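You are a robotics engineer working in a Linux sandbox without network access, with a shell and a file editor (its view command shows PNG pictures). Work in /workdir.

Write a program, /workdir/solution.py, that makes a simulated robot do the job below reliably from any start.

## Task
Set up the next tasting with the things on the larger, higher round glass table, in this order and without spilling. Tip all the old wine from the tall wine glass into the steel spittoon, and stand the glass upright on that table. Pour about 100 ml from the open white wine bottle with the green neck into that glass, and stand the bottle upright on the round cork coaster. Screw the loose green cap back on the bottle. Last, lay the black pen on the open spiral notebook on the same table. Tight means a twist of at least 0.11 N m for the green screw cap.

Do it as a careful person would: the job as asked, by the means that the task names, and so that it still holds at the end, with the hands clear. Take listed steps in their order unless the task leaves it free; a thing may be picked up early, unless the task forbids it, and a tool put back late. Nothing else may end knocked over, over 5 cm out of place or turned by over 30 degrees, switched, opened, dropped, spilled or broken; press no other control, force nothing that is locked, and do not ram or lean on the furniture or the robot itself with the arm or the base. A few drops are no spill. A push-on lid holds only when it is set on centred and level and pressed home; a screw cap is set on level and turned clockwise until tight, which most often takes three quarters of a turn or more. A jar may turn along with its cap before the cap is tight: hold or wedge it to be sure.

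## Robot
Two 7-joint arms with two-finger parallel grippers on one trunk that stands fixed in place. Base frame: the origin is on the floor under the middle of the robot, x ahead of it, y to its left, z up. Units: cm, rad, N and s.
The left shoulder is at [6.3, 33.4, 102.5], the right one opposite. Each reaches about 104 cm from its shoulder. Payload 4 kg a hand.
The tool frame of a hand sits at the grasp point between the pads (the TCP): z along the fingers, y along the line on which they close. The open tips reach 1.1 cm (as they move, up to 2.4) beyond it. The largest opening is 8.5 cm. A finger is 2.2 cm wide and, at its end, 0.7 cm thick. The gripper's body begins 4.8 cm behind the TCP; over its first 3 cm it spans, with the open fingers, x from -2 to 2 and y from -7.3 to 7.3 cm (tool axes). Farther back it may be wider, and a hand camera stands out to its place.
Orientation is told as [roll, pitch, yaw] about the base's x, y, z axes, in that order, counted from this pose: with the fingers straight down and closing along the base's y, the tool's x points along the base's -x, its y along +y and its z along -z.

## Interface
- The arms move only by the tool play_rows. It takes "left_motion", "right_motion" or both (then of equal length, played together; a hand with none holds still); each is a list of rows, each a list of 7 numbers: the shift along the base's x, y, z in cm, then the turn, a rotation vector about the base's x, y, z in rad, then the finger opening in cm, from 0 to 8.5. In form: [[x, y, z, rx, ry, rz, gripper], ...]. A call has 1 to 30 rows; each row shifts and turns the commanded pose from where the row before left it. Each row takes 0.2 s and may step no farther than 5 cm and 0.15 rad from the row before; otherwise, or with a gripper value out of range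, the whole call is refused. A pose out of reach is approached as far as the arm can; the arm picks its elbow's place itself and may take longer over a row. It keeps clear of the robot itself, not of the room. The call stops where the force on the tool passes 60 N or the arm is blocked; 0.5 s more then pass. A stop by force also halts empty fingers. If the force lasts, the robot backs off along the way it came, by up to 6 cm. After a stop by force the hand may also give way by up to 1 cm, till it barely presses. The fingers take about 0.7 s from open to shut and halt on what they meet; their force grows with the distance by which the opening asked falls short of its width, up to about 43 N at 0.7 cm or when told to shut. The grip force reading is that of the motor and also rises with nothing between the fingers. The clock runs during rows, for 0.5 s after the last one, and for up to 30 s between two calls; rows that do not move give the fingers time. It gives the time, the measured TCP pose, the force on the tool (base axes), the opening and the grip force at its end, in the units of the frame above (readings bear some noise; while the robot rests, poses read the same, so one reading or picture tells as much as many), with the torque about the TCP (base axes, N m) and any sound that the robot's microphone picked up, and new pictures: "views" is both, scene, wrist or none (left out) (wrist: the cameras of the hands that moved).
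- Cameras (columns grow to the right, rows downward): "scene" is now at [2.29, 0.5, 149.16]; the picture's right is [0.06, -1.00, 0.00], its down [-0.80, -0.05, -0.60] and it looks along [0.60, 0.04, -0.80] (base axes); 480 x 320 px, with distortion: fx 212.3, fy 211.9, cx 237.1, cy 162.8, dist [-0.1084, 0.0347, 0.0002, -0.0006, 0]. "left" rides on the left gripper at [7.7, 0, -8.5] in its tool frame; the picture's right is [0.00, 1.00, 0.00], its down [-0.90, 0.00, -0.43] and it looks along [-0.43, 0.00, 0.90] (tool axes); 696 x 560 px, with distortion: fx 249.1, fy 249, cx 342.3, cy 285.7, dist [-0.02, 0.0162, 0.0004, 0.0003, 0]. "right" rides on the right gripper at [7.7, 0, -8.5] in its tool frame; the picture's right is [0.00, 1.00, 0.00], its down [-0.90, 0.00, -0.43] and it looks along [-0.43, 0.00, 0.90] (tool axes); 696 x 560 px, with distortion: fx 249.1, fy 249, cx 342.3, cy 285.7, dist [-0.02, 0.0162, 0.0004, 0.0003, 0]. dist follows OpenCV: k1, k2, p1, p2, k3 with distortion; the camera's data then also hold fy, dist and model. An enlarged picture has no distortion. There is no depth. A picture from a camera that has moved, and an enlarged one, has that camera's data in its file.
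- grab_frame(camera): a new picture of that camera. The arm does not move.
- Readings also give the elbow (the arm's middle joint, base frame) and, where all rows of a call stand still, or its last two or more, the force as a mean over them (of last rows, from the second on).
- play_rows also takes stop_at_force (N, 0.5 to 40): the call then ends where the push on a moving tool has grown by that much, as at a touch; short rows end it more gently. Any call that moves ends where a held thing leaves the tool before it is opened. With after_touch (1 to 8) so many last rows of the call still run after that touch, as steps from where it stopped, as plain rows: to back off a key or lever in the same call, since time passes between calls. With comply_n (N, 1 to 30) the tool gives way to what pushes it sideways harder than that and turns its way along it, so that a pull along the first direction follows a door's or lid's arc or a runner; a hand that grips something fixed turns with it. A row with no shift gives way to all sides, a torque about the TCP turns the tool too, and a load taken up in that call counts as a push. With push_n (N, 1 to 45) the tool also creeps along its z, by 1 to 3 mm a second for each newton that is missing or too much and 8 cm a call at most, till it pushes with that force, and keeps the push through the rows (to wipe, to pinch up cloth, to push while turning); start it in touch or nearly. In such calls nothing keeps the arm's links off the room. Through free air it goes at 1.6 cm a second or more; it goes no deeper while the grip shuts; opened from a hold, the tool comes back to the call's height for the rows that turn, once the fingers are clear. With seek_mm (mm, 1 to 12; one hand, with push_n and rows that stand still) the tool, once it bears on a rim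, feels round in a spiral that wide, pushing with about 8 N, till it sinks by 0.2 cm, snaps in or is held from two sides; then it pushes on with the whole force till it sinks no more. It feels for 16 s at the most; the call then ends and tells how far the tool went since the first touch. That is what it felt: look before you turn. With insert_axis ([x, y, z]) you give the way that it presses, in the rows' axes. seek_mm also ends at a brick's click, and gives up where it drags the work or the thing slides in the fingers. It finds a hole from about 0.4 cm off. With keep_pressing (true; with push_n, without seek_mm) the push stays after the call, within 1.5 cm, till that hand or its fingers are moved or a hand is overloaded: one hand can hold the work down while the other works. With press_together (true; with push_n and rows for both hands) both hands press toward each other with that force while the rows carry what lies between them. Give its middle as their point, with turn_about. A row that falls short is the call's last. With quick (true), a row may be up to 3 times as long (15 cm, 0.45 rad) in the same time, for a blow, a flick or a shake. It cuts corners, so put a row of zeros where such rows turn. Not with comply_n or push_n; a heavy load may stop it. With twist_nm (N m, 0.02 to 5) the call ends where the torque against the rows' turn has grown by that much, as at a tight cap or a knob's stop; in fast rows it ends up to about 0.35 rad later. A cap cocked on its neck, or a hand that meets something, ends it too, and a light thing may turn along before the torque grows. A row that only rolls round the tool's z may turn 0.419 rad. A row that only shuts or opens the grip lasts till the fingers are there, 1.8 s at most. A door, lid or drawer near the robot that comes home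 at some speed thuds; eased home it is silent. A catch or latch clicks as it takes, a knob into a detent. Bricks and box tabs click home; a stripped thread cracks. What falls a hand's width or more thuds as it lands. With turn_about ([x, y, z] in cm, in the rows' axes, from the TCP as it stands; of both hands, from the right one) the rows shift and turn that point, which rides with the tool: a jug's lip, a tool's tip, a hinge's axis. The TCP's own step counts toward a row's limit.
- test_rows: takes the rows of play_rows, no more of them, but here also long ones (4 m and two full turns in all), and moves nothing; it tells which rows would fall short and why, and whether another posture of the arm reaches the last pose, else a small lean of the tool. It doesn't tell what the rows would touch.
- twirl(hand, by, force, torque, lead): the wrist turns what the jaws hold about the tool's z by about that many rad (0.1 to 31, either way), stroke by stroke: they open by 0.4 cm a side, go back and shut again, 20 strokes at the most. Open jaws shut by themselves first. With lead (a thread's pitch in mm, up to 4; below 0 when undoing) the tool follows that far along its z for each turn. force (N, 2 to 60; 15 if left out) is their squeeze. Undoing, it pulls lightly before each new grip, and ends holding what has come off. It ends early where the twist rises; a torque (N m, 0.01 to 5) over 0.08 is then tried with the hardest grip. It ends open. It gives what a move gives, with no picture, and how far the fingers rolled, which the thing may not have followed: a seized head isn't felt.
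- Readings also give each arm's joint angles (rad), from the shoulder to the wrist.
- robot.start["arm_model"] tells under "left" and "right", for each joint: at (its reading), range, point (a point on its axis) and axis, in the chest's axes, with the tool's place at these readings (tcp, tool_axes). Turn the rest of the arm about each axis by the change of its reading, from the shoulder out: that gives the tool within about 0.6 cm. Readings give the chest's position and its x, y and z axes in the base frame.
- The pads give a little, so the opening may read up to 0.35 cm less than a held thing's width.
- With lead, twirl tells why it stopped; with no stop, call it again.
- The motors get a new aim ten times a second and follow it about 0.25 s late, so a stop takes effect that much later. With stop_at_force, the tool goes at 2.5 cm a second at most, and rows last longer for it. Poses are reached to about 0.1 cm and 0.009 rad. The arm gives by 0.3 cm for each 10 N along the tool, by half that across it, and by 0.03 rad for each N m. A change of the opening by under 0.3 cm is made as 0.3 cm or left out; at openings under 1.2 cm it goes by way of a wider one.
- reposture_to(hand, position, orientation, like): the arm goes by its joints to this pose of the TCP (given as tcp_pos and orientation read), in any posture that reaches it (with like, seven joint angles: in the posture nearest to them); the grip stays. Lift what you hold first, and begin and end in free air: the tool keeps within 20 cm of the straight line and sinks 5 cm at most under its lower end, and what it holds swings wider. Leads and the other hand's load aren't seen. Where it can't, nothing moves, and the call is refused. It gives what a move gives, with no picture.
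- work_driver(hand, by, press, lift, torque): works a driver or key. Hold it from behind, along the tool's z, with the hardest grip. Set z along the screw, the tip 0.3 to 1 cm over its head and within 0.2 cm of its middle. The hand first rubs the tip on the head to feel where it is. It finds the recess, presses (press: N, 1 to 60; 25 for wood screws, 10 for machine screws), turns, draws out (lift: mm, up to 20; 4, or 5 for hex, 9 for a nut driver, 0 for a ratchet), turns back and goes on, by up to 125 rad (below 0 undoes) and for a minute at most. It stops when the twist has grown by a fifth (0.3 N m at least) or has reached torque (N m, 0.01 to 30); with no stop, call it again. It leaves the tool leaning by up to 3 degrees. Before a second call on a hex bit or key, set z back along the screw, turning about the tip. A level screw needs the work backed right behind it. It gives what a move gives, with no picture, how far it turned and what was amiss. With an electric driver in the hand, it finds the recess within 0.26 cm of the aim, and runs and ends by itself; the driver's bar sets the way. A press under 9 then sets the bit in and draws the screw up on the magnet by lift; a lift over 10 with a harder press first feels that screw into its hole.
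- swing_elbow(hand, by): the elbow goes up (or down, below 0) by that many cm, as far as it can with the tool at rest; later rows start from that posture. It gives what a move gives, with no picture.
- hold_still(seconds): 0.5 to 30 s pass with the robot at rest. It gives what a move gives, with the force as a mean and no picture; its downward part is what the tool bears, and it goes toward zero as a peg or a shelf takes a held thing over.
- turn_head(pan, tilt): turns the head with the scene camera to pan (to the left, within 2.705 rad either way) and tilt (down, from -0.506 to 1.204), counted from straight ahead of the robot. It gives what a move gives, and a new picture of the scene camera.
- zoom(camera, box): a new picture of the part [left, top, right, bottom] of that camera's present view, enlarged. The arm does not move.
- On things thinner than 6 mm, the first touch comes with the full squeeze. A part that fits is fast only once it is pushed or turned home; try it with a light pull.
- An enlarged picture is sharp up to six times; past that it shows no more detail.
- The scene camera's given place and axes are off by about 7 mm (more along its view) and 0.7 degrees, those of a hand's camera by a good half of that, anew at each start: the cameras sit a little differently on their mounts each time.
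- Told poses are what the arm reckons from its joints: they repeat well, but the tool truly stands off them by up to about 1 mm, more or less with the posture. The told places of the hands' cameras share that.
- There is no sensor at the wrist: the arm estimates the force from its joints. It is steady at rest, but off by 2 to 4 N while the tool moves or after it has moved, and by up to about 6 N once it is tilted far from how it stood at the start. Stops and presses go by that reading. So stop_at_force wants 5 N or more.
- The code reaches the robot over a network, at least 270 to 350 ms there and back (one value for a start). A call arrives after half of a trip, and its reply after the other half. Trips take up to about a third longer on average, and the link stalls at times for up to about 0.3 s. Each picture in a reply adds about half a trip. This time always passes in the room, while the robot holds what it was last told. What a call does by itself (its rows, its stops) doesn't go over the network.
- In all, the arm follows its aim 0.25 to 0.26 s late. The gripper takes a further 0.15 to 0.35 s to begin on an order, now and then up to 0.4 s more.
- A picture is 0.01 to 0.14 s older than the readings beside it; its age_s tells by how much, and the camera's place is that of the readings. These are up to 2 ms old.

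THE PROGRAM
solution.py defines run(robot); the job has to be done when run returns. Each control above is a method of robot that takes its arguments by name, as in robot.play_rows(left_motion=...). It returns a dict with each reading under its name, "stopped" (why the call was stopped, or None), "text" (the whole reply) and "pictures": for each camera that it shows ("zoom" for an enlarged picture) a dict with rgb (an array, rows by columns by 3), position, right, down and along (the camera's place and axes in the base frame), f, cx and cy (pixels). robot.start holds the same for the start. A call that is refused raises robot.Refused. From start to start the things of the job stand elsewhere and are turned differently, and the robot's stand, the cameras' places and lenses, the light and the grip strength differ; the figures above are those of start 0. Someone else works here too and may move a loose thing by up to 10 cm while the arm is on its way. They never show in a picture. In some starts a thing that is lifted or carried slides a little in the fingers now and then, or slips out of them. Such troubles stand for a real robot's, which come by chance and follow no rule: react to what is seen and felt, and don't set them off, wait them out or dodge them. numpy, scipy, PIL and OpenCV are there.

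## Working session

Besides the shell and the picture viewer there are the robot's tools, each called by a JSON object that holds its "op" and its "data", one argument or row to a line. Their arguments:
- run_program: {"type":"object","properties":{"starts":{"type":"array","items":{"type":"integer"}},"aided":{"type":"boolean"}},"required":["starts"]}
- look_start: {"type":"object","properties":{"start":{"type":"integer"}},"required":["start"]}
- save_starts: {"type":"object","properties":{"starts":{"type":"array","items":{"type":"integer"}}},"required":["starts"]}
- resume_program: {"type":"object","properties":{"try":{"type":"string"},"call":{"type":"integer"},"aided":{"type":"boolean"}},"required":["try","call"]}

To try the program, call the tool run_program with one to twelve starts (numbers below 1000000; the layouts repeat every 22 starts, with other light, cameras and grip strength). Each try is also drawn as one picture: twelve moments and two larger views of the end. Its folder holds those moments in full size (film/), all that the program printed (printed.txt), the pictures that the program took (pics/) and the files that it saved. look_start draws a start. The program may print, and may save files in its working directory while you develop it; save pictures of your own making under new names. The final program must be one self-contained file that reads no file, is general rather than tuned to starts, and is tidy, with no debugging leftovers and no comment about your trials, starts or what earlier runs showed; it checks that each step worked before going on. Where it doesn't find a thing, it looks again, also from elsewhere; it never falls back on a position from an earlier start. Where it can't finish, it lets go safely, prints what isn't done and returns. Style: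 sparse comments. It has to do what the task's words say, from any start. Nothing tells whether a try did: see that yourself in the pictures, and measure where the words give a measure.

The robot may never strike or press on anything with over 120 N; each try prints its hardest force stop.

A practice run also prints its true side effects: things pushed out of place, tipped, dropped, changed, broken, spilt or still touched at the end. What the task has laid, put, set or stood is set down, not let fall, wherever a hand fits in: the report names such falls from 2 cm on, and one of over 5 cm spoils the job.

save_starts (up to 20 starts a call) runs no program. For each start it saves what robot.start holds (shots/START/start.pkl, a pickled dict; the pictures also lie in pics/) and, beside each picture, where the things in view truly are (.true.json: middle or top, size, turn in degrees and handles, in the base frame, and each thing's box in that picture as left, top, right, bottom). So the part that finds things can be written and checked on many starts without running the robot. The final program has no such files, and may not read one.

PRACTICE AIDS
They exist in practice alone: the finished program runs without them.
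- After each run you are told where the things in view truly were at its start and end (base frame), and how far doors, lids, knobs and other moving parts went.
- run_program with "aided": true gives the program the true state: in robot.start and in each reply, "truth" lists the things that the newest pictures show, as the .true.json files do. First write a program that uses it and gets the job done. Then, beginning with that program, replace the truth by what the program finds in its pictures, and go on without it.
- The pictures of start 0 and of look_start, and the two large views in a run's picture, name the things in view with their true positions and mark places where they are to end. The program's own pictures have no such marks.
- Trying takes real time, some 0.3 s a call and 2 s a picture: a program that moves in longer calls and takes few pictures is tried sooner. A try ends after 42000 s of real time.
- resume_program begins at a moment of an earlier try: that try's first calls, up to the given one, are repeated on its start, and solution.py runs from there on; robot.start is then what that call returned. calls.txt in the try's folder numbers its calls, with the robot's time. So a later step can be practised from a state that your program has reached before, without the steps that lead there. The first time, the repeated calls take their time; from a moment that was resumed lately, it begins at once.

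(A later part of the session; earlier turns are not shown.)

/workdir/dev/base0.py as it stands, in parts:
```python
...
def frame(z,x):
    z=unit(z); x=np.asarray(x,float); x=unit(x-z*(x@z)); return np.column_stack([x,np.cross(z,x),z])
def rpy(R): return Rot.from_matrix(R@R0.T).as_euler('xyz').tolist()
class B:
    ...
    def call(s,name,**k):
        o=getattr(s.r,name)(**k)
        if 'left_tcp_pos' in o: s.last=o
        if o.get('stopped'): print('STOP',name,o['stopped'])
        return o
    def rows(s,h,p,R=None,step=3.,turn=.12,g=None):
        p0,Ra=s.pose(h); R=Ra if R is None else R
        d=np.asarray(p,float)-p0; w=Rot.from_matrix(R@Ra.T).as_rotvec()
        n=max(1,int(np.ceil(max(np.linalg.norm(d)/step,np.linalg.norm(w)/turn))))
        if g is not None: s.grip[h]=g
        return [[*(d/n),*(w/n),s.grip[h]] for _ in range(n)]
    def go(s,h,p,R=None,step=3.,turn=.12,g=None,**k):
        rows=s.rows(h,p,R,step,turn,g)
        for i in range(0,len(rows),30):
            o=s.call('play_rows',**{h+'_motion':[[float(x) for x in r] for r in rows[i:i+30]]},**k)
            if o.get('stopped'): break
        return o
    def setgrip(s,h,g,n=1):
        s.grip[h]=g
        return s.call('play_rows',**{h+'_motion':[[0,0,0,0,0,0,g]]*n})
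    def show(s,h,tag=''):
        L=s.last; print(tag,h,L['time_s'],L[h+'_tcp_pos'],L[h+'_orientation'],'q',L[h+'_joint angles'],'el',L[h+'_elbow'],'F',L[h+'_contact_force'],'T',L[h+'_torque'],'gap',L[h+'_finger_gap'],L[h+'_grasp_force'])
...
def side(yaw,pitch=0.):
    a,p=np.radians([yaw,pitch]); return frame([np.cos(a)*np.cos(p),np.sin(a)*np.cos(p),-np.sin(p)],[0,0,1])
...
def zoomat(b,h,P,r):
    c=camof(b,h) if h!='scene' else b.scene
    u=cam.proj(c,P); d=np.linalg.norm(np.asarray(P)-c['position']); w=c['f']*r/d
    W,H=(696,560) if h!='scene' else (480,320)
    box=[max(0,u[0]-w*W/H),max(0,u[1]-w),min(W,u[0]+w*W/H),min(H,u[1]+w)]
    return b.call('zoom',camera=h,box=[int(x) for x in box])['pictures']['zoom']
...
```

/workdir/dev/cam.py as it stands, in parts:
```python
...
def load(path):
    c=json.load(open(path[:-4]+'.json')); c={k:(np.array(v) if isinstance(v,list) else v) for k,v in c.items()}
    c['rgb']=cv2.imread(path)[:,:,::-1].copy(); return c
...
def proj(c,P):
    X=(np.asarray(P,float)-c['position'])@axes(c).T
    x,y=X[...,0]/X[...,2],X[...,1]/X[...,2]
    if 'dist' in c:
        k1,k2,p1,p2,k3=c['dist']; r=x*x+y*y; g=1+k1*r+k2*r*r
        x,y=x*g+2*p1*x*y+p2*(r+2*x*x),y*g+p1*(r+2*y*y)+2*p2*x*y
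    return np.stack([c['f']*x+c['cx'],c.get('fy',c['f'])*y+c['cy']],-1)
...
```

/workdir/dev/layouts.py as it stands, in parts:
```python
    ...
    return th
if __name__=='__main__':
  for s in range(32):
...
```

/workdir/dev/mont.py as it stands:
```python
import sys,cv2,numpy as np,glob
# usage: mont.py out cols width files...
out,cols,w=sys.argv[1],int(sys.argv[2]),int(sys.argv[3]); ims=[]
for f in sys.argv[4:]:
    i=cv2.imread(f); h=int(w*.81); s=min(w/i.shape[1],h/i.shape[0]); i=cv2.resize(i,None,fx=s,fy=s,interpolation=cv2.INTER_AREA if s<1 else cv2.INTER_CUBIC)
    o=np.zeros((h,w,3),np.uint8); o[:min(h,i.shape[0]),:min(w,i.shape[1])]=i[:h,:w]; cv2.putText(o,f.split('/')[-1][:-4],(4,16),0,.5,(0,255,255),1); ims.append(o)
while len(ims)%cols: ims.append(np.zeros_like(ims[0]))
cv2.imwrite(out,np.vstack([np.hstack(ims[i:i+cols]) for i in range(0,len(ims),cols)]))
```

View /workdir/dev/v/a.png

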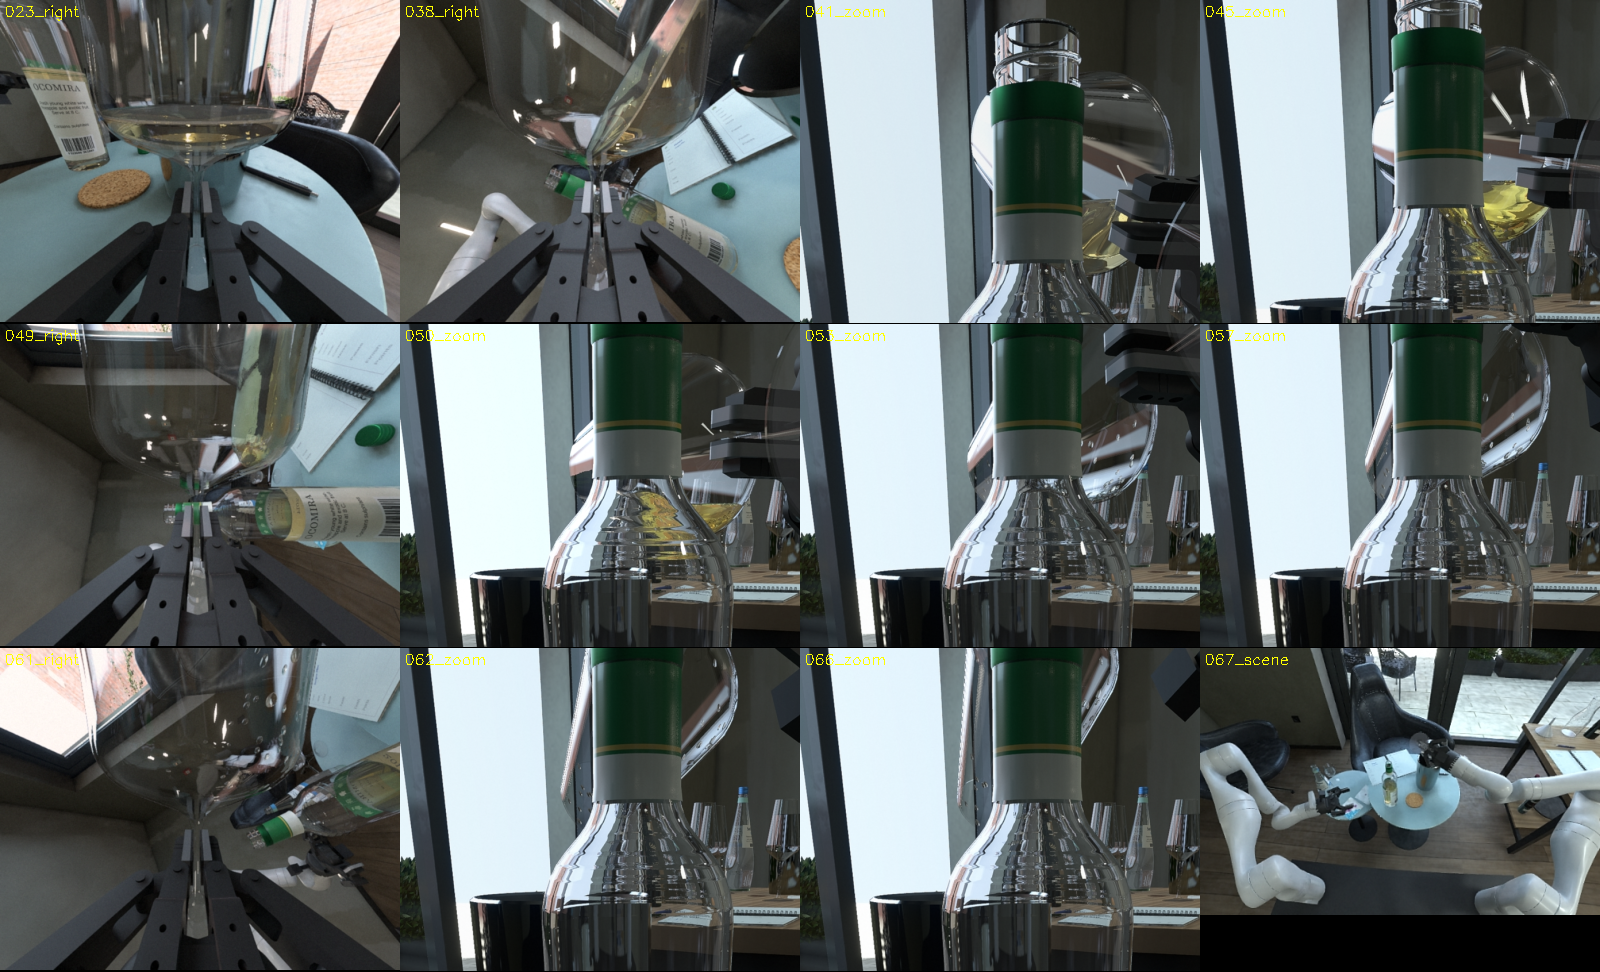

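```bash
cd /workdir/dev; cat > prof.py <<'E'
import cam,cv2,numpy as np
def rect(c,xy,z0,z1,w=6,s=40):
    xy=np.array(xy,float); d=xy-c['position'][:2]; d/=np.linalg.norm(d); r=np.array([d[1],-d[0]])
    a=np.arange(-w,w,1/s); z=np.arange(z1,z0,-1/s); A,Z=np.meshgrid(a,z)
    P=np.dstack([xy[0]+A*r[0],xy[1]+A*r[1],Z]); uv=cam.proj(c,P).astype(np.float32)
    im=cv2.remap(c['rgb'][:,:,::-1],uv[...,0],uv[...,1],cv2.INTER_CUBIC)
    im=(255*(im/255.)**.7).astype(np.uint8)
    for x in range(-w+1,w):
        for zz in range(int(z0)+1,int(z1)+1): cv2.circle(im,(int((x+w)*s),int((z1-zz)*s)),1,(0,0,255) if x else (0,255,255),-1)
    for zz in range(int(z0)+1,int(z1)+1): cv2.putText(im,str(zz),(0,int((z1-zz)*s)+4),0,.4,(0,255,255),1)
    return im
if __name__=='__main__':
    L=lambda n:cam.load(f'../runs/006_start0/pics/{n}.png')
    a=rect(cam.load('../runs/004_start0/pics/013_zoom.png'),[57,-22],64,90,s=40)
    b=np.vstack([rect(L('007_zoom'),[57,-22],71,80,s=60),rect(L('008_zoom'),[57,-22],63,71,s=60)])
    c=rect(L('015_left'),[52.7,7.4],64,99,w=5,s=30)
    d=np.vstack([rect(L('041_zoom'),[52.7,7.4],89,99,w=4,s=60),rect(L('050_zoom'),[52.7,7.4],84,91,w=4,s=60)])
    H=1050; pad=lambda i:np.vstack([i[:H],np.zeros((max(0,H-len(i)),i.shape[1],3),np.uint8)])
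    cv2.imwrite('v/a.png',np.hstack([pad(x) for x in (a,b,c,d)]))
    print(L('007_zoom')['position'],L('041_zoom')['position'])
E
python3 prof.py
```

```text
[ 42.62 -39.09  79.75] [40.83 33.26 89.61]
```

View /workdir/dev/v/a.png

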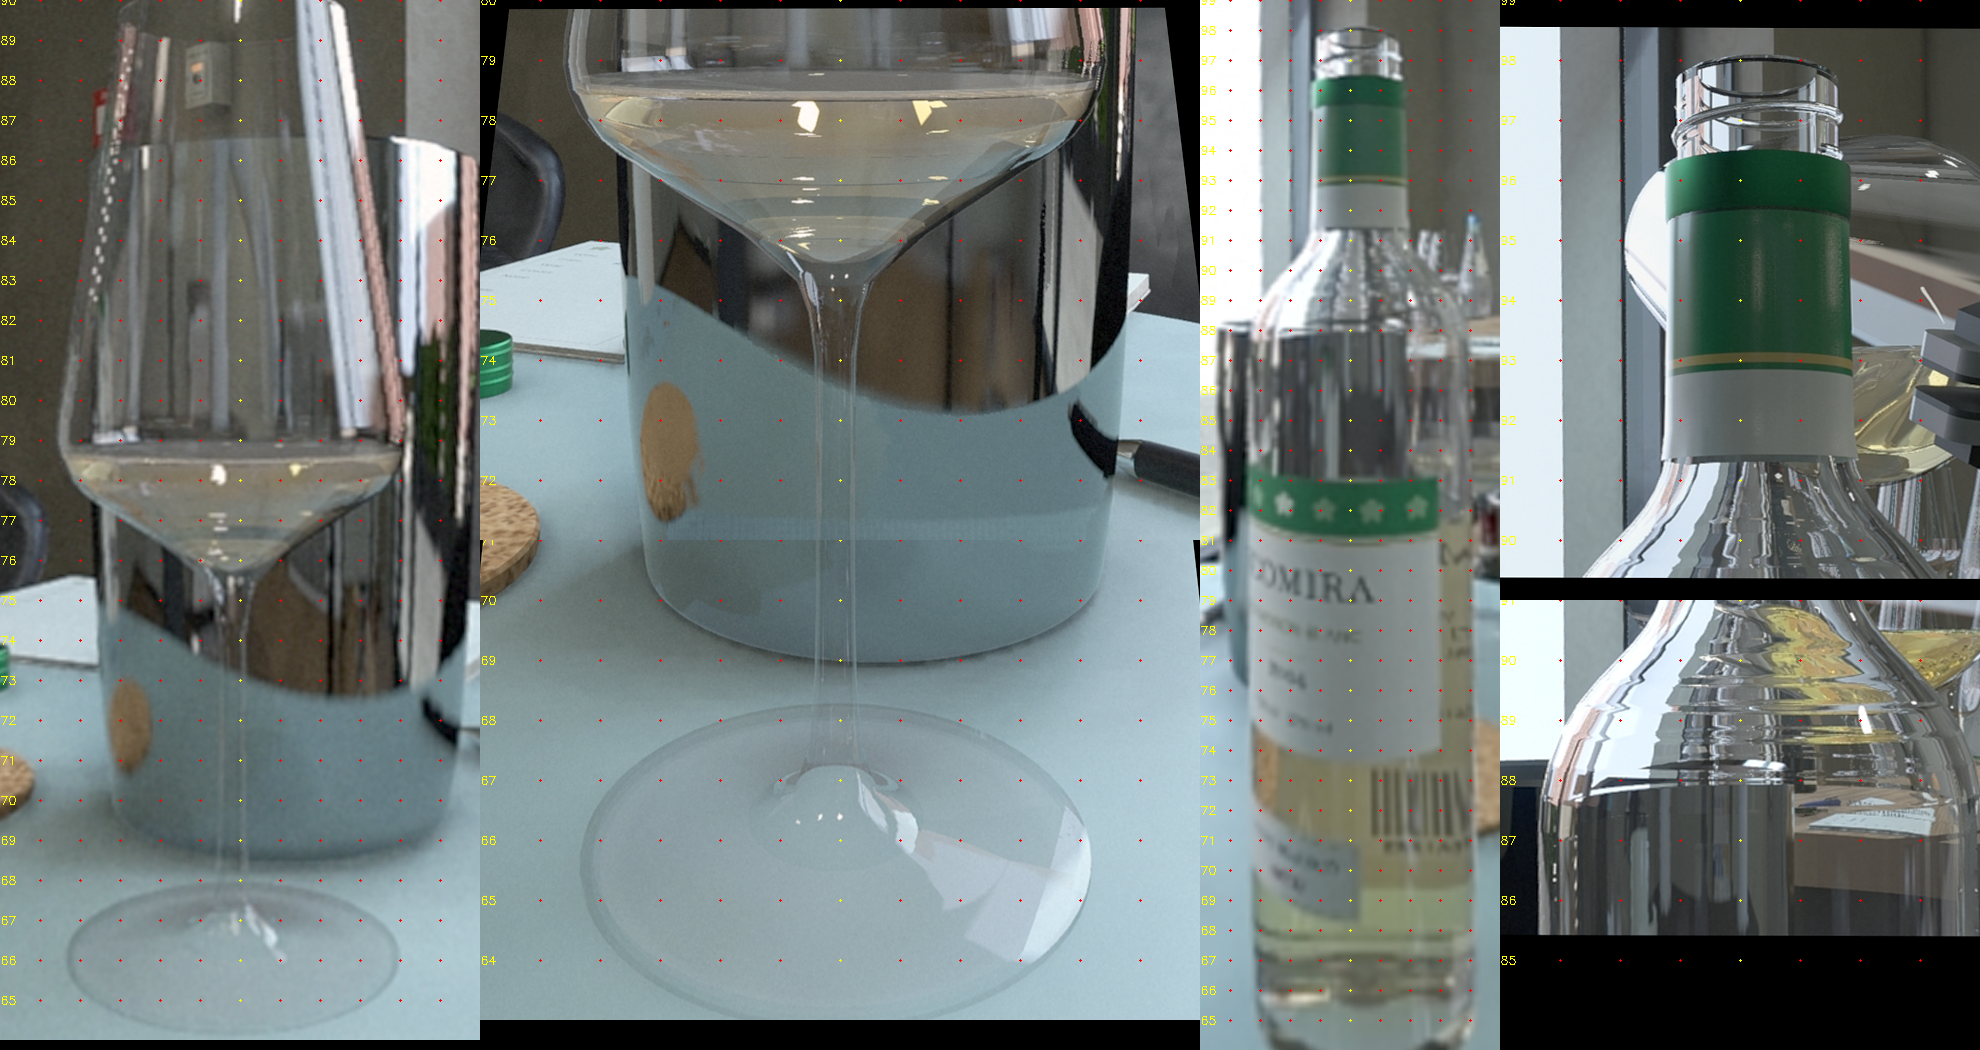

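```bash
cd /workdir
cat >> dev/base0.py <<'E'
def path(b,h,poses,**k):
    p0,Ra=b.pose(h); rows=[]
    for p,R in poses:
        rows.append([float(x) for x in [*(p-p0),*Rot.from_matrix(R@Ra.T).as_rotvec(),b.grip[h]]]); p0,Ra=p,R
    for i in range(0,len(rows),30):
        o=b.call('play_rows',**{h+'_motion':rows[i:i+30]},**k)
    return o
E
cat > dev/e3.py <<'E'
def run(robot):
    b=B(robot); b.grip['right']=0; b.grip['left']=8.5
    s0=pickle.load(open('/workdir/shots/0/start.pkl','rb')); robot.start=s0; b.scene=s0['pictures']['scene']
    R=side(50)
    b.go('right',[50,-8,103],R,turn=.1); b.go('right',[46,-18,100],side(60)); b.go('right',[49,-20,72.3],step=2); b.show('right')
    Bo=np.array([52.7,7.4,78.]); RL=side(-65)
    b.go('left',Bo-RL[:,2]*12,RL); b.call('grab_frame',camera='left'); b.go('left',Bo,RL,step=1.5); b.show('left')
    b.setgrip('left',0); b.call('hold_still',seconds=1); b.show('left'); b.call('grab_frame',camera='left')
    b.go('left',Bo+[0,0,4],step=1); b.call('hold_still',seconds=1); b.show('left','lifted')
    RL=side(-25); u=RL[:,2]; t=np.cross(u,[0,0,1]); G=np.array([49,-20,66.8+22.9])
    def pose(ang):
        Rt=Rot.from_rotvec(u*np.radians(ang)).as_matrix()
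        off=Rt@(np.array([0,0,19.4])+t*1.35)
        L=G-t*np.interp(ang,[0,55],[14,1.0])+[0,0,np.interp(ang,[0,55,80],[12,2.6,1.6])]
        return L-off,Rt@RL
    b.go('left',*pose(0),step=2); b.show('left')
    path(b,'left',[pose(a) for a in np.linspace(0,66,25)[1:]]); b.show('left')
    def weigh(n=1):
        F=[]
        for _ in range(n):
            o=b.call('hold_still',seconds=1); F.append(o['right_contact_force'][2])
        return np.mean(F)
    f0=weigh(6); b.call('grab_frame',camera='right'); zoomat(b,'scene',G,9)
    ang=66; w=0
    for i in range(60):
        if w<.05: ang+=1.5
        elif w-wl<.08: ang+=.5
        wl=w
        o=path(b,'left',[pose(ang)]); w=f0-weigh()
        pl,Rl=b.pose('left')
        print(b.last['time_s'],ang,round(np.degrees(np.arccos(Rl[2,0])),2),'w %.2f'%w,b.last['left_contact_force'],b.last['left_torque'],b.last['right_torque'])
        if w>.05:
            b.call('grab_frame',camera='right')
            if i%3==0: zoomat(b,'scene',G,9)
        if w>.95: break
    path(b,'left',[pose(ang-3),pose(ang-6),pose(ang-9)])
    print('final',f0-weigh(10)); b.call('grab_frame',camera='right')
    path(b,'left',[pose(a) for a in np.linspace(ang-9,0,25)[1:]]); b.show('left')
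    print('final',f0-weigh(10))
    b.go('right',[49,-20,70.5],step=.3,stop_at_force=6); b.show('right')
    b.setgrip('right',8.5); R=side(60); b.go('right',np.array([49,-20,71.5])-R[:,2]*13)
    zoomat(b,'right',[49,-20,78],5); zoomat(b,'right',[49,-20,74],10)
E
cat dev/base0.py dev/e3.py > solution.py; tail -3 runs/006_start0/calls.txt
```

```text
52 96.6 s hold_still
53 97.1 s zoom
54 97.7 s grab_frame
```

{"op": "resume_program", "data": {
  "try": "runs/006_start0",
  "call": 52
}}

```text
start 0: the program ran to its end; ended at 282 s after 117 calls; force stops 0; side effects: white wine is still touched; picture: runs/007_start0/film.png
truly, at the start (base frame, cm): wine glass middle [57.0, -22.0, 77.4], turned -90.0 degrees; steel spittoon middle [65.0, -14.0, 76.4], turned -90.0 degrees; high glass table top [65.0, -5.0, 66.0], turned -90.0 degrees; white wine bottle middle [52.7, 7.4, 81.7], turned 166.0 degrees; coaster middle [54.8, -5.5, 66.3], turned -167.0 degrees; open spiral notebook middle [82.9, 3.2, 66.6], turned -63.0 degrees
truly, at the end (base frame, cm): wine glass middle [49.0, -20.0, 77.4], turned -82.0 degrees; steel spittoon middle [67.0, -11.8, 76.4], turned -104.0 degrees; high glass table top [65.0, -5.0, 66.0], turned -90.0 degrees; white wine bottle middle [55.5, -6.1, 85.9], turned -154.0 degrees; coaster middle [54.8, -5.5, 66.3], turned -167.0 degrees; black ballpoint pen middle [74.8, -19.7, 66.6], turned 1.0 degrees; open spiral notebook middle [82.9, 3.2, 66.6], turned -63.0 degrees; green screw cap middle [64.0, 6.5, 66.9], turned -90.0 degrees; open spiral notebook cover middle [75.9, 17.3, 66.2], turned to 0.0 degrees (shut 180.0, open 0.0); high glass table middle [65.0, -5.0, 33.0], turned -90.0 degrees
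truly, parts that move: open spiral notebook cover turns from 180 (shut) to 0 (open) degrees: 0 at the start, 0 to 0 on the way, 0 at the end
-0.3, -9.8] [-0.09, -0.25, 0.3] [-0.06, -0.09, 0.46]
154.7 70.5 70.58 w 0.08 [-5.9, -0.1, -9.2] [-0.06, -0.2, 0.5] [-0.06, -0.1, 0.46]
158.9 71.0 70.58 w -0.02 [-3.9, -0.5, -11.3] [-0.07, -0.39, 0.34] [-0.07, -0.09, 0.46]
161.9 72.5 72.58 w -0.12 [-3.7, 0.9, -11.2] [-0.22, -0.21, 0.3] [-0.08, -0.09, 0.47]
164.9 74.0 74.01 w -0.02 [-3.7, 0.3, -9.6] [0.01, 0.0, 0.33] [-0.07, -0.09, 0.46]
167.9 75.5 75.39 w -0.02 [-5.3, -0.3, -10.1] [-0.15, -0.19, 0.59] [-0.07, -0.09, 0.47]
170.8 77.0 77.28 w -0.12 [-4.7, -0.1, -9.5] [0.18, -0.13, 0.61] [-0.08, -0.09, 0.47]
173.8 78.5 78.31 w -0.02 [-5.4, 0.6, -8.7] [0.18, 0.01, 0.45] [-0.07, -0.1, 0.47]
176.8 80.0 79.92 w 0.08 [-5.3, 0.5, -10.2] [-0.01, -0.3, 0.52] [-0.06, -0.11, 0.48]
180.6 80.0 79.92 w -0.02 [-5.3, 0.5, -10.2] [0.0, -0.3, 0.53] [-0.07, -0.09, 0.48]
183.6 81.5 81.58 w -0.02 [-5.9, 0.9, -9.9] [0.01, -0.19, 0.43] [-0.08, -0.1, 0.48]
186.6 83.0 83.12 w -0.02 [-5.0, 1.0, -10.1] [-0.01, -0.13, 0.37] [-0.02, -0.14, 0.41]
189.6 84.5 84.44 w -0.02 [-4.4, 1.9, -9.0] [0.22, 0.08, 0.15] [-0.02, -0.14, 0.43]
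192.7 86.0 86.22 w 0.08 [-5.0, 1.1, -9.4] [0.14, -0.15, 0.33] [-0.03, -0.15, 0.39]
197.0 86.0 86.22 w 0.18 [-5.0, 1.7, -9.9] [0.1, -0.24, 0.33] [-0.04, -0.14, 0.38]
200.5 86.0 85.42 w 0.18 [-4.5, 0.5, -10.1] [-0.08, -0.17, 0.39] [-0.04, -0.14, 0.38]
204.2 86.5 86.79 w 0.48 [-2.8, 0.6, -8.0] [0.25, 0.08, 0.2] [-0.01, -0.16, 0.38]
208.3 86.5 86.79 w 0.48 [-4.7, 0.7, -9.3] [-0.11, 0.06, 0.36] [-0.02, -0.15, 0.39]
211.8 87.0 86.79 w 0.58 [-4.3, 1.1, -9.3] [-0.18, 0.06, 0.31] [-0.03, -0.15, 0.39]
215.4 87.0 86.79 w 0.68 [-4.3, 1.1, -9.2] [-0.17, 0.06, 0.3] [-0.03, -0.15, 0.39]
219.7 87.0 87.19 w 0.68 [-4.5, 1.4, -8.3] [0.15, -0.18, 0.38] [-0.03, -0.14, 0.4]
223.4 87.5 87.19 w 0.88 [-4.2, 1.4, -9.2] [0.07, -0.32, 0.27] [-0.02, -0.15, 0.37]
227.0 87.5 87.88 w 0.98 [-4.3, 0.4, -9.0] [-0.07, -0.3, 0.51] [-0.02, -0.15, 0.39]
final 1.0933333333333333
 left 254.9 [55.52, -5.99, 82.28] [-1.199, 1.557, 1.511] q [0.183, 1.702, -0.901, 2.028, 0.264, -1.899, 1.031] el [47.19, 26.11, 97.5] F [-3.4, 0.0, -9.7] T [-0.04, -0.18, 0.36] gap 7.08 42.0
final 1.2533333333333334
STOP play_rows stopped in row 5 (right hand): the force on the tool changed by as much as was asked; the commanded pose now lies on the row's line, as far along as the tool got
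 right 276.3 [49.04, -20.03, 71.53] [3.084, 1.567, 0.986] q [-0.813, 1.686, -0.358, 1.887, 1.742, -1.124, 0.34] el [34.3, -63.78, 97.8] F [-0.8, -1.5, 2.4] T [0.08, -0.03, 0.38] gap 0.59 41.6
```

```bash
cd /workdir/runs/007_start0; cut -c1-250 printed.txt | head -8; ls pics | grep png | tr '\n' ' '; python3 ../../dev/mont.py /workdir/dev/v/a.png 4 450 $(ls pics/*.png | tail -16)
```

```text
 right 107.8 [49.05, -20.03, 72.27] [3.08, 1.566, 0.984] q [-0.815, 1.67, -0.361, 1.902, 1.74, -1.124, 0.339] el [34.32, -63.89, 98.5] F [-1.0, -1.0, 2.1] T [-0.06, 0.03, 0.41] gap 0.59 42.1
 left 112.4 [52.77, 7.39, 77.98] [-2.222, 1.568, -0.215] q [-0.349, 1.485, -0.321, 1.955, 1.361, -1.306, 0.344] el [45.2, 47.9, 106.31] F [-5.5, -1.2, 0.6] T [0.06, 0.02, 0.94] gap 8.51 0.2
 left 116.2 [52.7, 7.44, 77.99] [-2.215, 1.567, -0.208] q [-0.351, 1.485, -0.319, 1.955, 1.363, -1.306, 0.346] el [45.22, 47.9, 106.2] F [-6.0, 0.2, 0.0] T [0.26, -0.34, 0.81] gap 7.08 42.6
lifted left 120.6 [52.72, 7.41, 81.97] [-0.07, 1.571, 1.939] q [-0.353, 1.384, -0.335, 2.033, 1.332, -1.295, 0.323] el [44.6, 47.79, 110.49] F [-4.6, -1.6, -10.3] T [-0.15, -0.33, 0.55] gap 7.08 42.8
 left 123.0 [55.46, -6.09, 82.31] [-0.199, 1.566, 2.505] q [0.182, 1.698, -0.897, 2.032, 0.265, -1.892, 1.018] el [47.2, 26.2, 97.61] F [-5.0, -0.4, -9.1] T [0.14, -0.07, 0.46] gap 7.08 42.6
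 left 128.6 [57.19, -2.5, 85.21] [-1.566, 0.422, 1.131] q [0.333, 1.381, -0.531, 2.129, -0.003, -1.906, 1.667] el [45.19, 20.11, 110.8] F [-4.1, 0.7, -8.7] T [-0.02, -0.04, 0.35] gap 7.08 42.4
144.7 67.5 67.31 w -0.02 [-4.1, 0.7, -8.1] [0.09, 0.12, 0.25] [-0.05, -0.08, 0.46]
147.7 69.0 68.92 w -0.02 [-5.9, -0.6, -9.8] [0.05, -0.28, 0.66] [-0.06, -0.08, 0.46]
073_left.png 078_left.png 092_right.png 093_zoom.png 101_right.png 105_right.png 106_zoom.png 123_right.png 136_right.png 137_zoom.png 140_right.png 143_right.png 147_right.png 148_zoom.png 151_right.png 154_right.png 158_right.png 159_zoom.png 162_right.png 165_right.png 169_right.png 170_zoom.png 183_right.png 200_zoom.png 201_zoom.png 
```

View /workdir/dev/v/a.png

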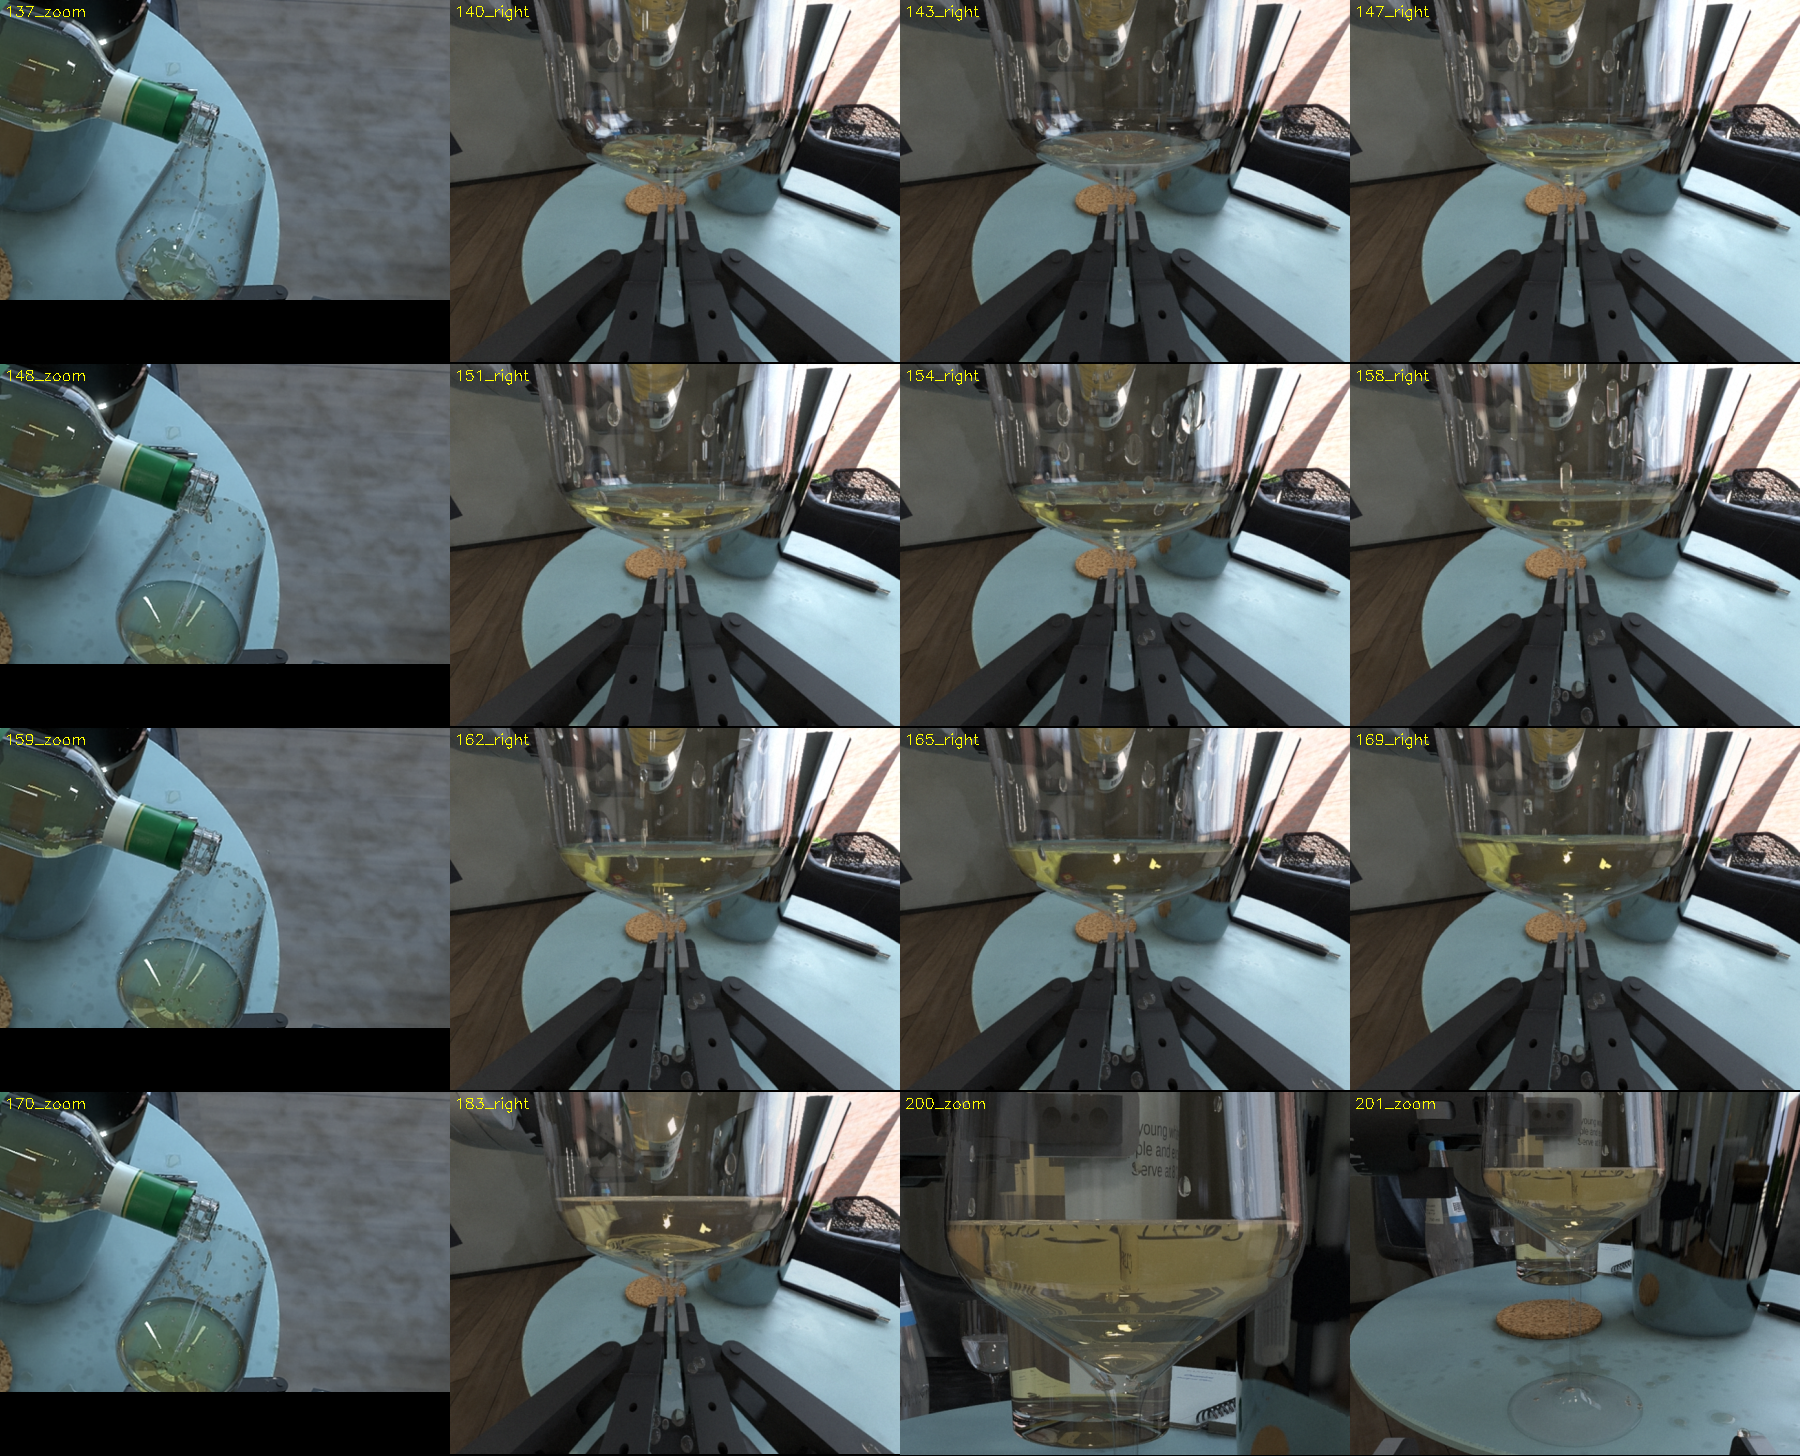

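```bash
cd /workdir/runs/007_start0; python3 ../../dev/mont.py /workdir/dev/v/a.png 3 640 pics/106_zoom.png pics/137_zoom.png pics/148_zoom.png pics/159_zoom.png pics/170_zoom.png pics/201_zoom.png; cd ../../dev; python3 -c "
import prof,cam,cv2
c=cam.load('../runs/007_start0/pics/200_zoom.png'); print(c['position'])
cv2.imwrite('v/b.png',prof.rect(c,[49,-20],74,82,w=5,s=110))"
```

```text
[ 38.22 -38.56  79.23]
```

View /workdir/dev/v/a.png

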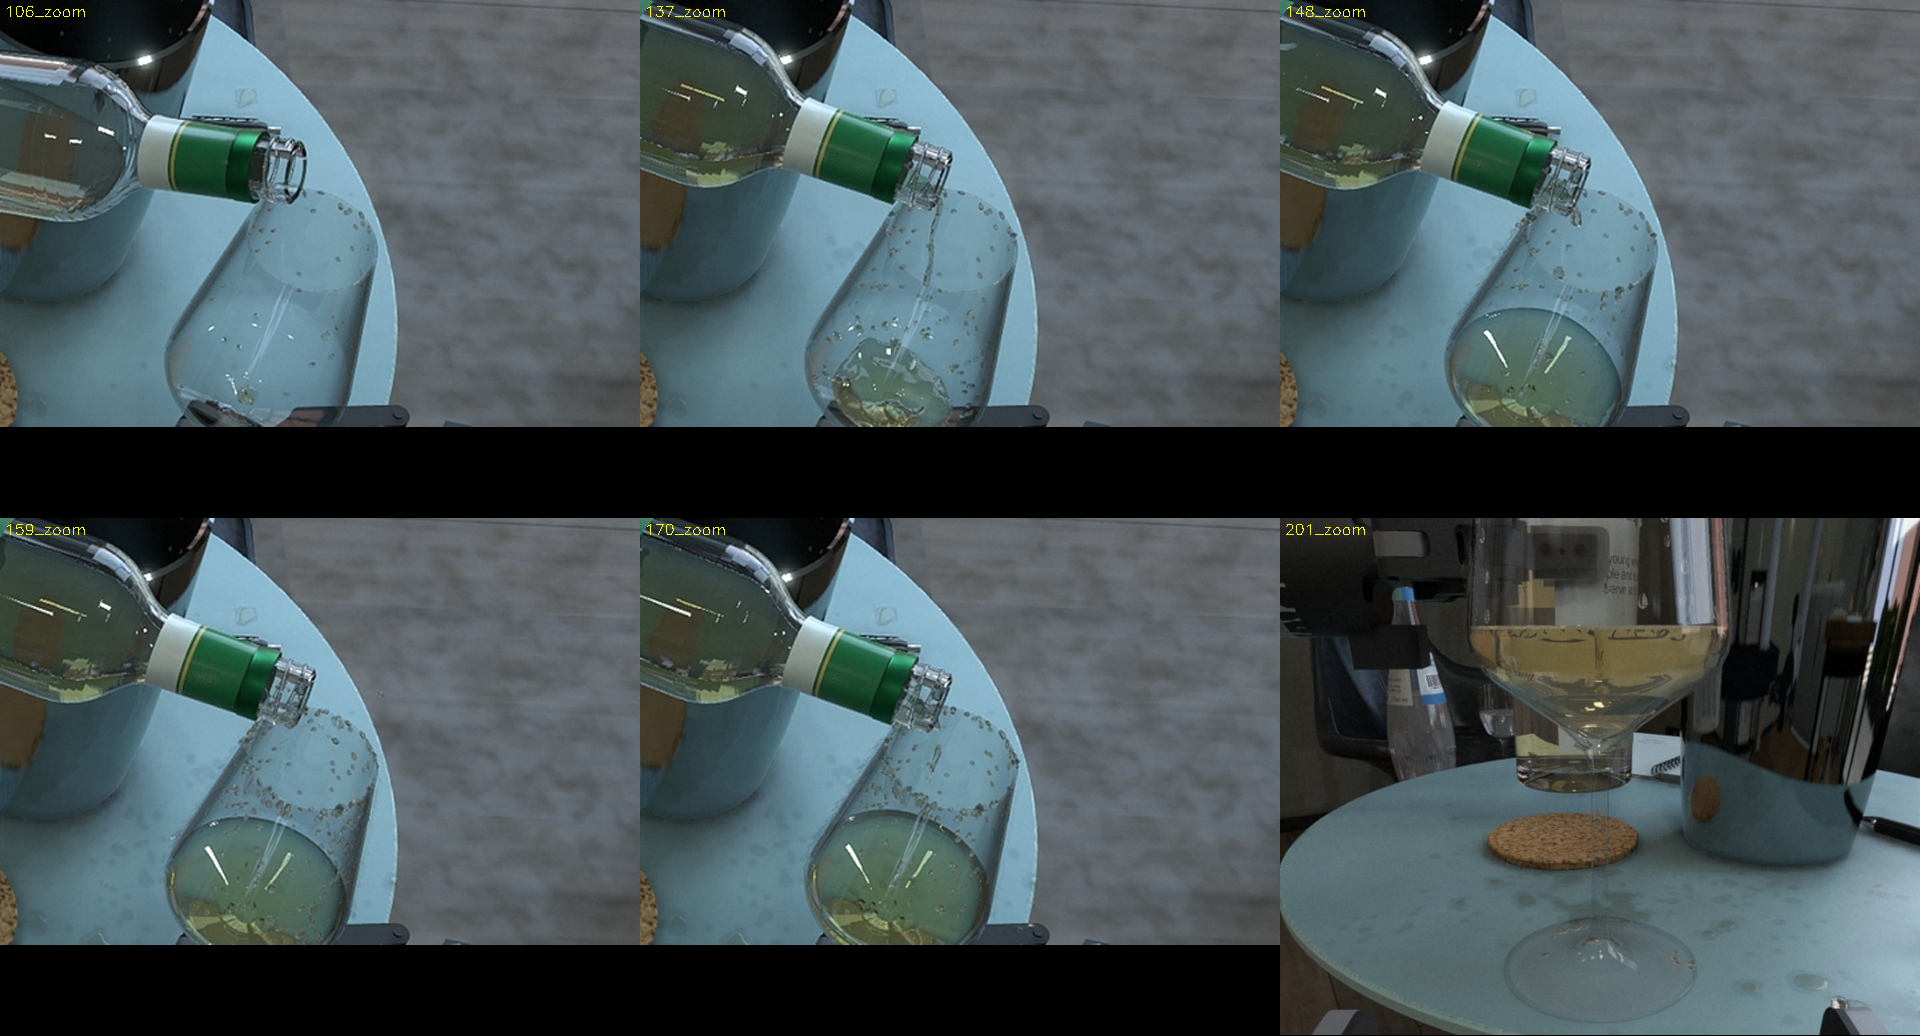

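View /workdir/dev/v/b.png

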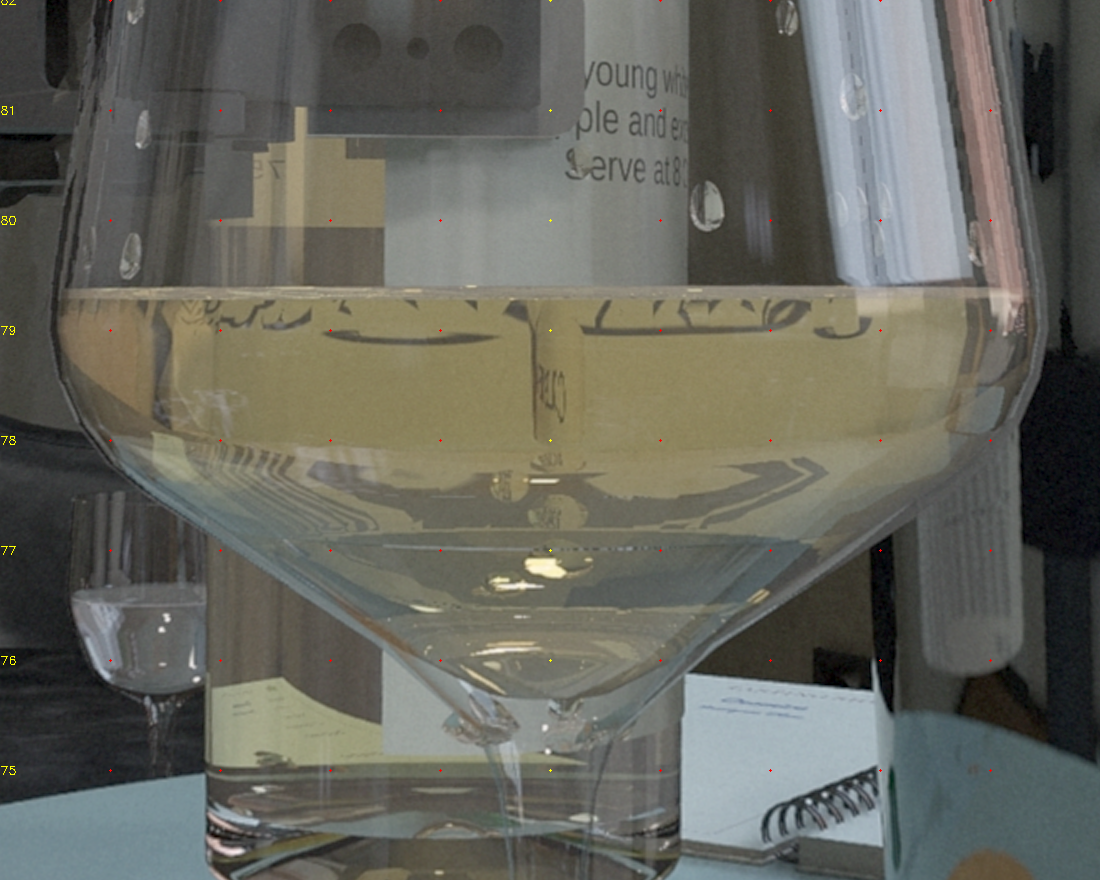

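```bash
cd /workdir
cat > dev/e4.py <<'E'
def run(robot):
    b=B(robot); b.grip['right']=8.5; b.grip['left']=0
    s0=pickle.load(open('/workdir/shots/0/start.pkl','rb')); robot.start=s0; b.scene=s0['pictures']['scene']
    R=side(60); b.go('right',np.array([49,-20,84])-R[:,2]*20)
    b.go('left',[54.8,-5.5,80],side(-35)); b.go('left',[54.8,-5.5,77.5],step=.3,stop_at_force=6); b.show('left')
    b.setgrip('left',8.5); p,RL=b.pose('left'); b.go('left',p-RL[:,2]*8,step=1.5); b.go('left',[48,15,100],side(-55)); b.show('left')
    D=frame([0,0,-1],[1,0,0])
    b.call('reposture_to',hand='left',position=[55,17,103],orientation=rpy(D),like=[.3,.5,0,1.3,0,1.3,-.3]); b.show('left')
    b.go('left',[64,10,103],D); b.go('left',[64,8,80],D); b.call('grab_frame',camera='left'); b.call('grab_frame',camera='right'); zoomat(b,'right',[64,8,90],16)
    for g in (5,3.1,1.1,0):
        b.go('left',[58,14,70],D); b.setgrip('left',g); b.go('left',[58,14,66],step=.2,stop_at_force=5); b.show('left','touch %s'%g)
    b.go('left',[58,14,74],D);b.setgrip('left',5)
    b.go('left',[64,6.5,74],D); b.call('grab_frame',camera='left'); b.go('left',[64,6.5,68.7],D,step=1); b.setgrip('left',0); b.show('left','cap')
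    b.go('left',[64,6.5,103],D); b.call('grab_frame',camera='left')
    b.go('left',[54.8,-5.5,103],D); b.go('left',[54.8,-5.5,101.5],D); b.show('left')
    b.call('grab_frame',camera='left'); zoomat(b,'left',[54.8,-5.5,98],4)
    o=b.go('left',[54.8,-5.5,98],step=.2,stop_at_force=6); b.show('left','on'); zoomat(b,'left',[54.8,-5.5,98],4); zoomat(b,'scene',[54.8,-5.5,95],9)
E
cat dev/base0.py dev/e4.py > solution.py; tail -2 runs/007_start0/calls.txt
```

```text
168 280.6 s zoom
169 281.2 s zoom
```

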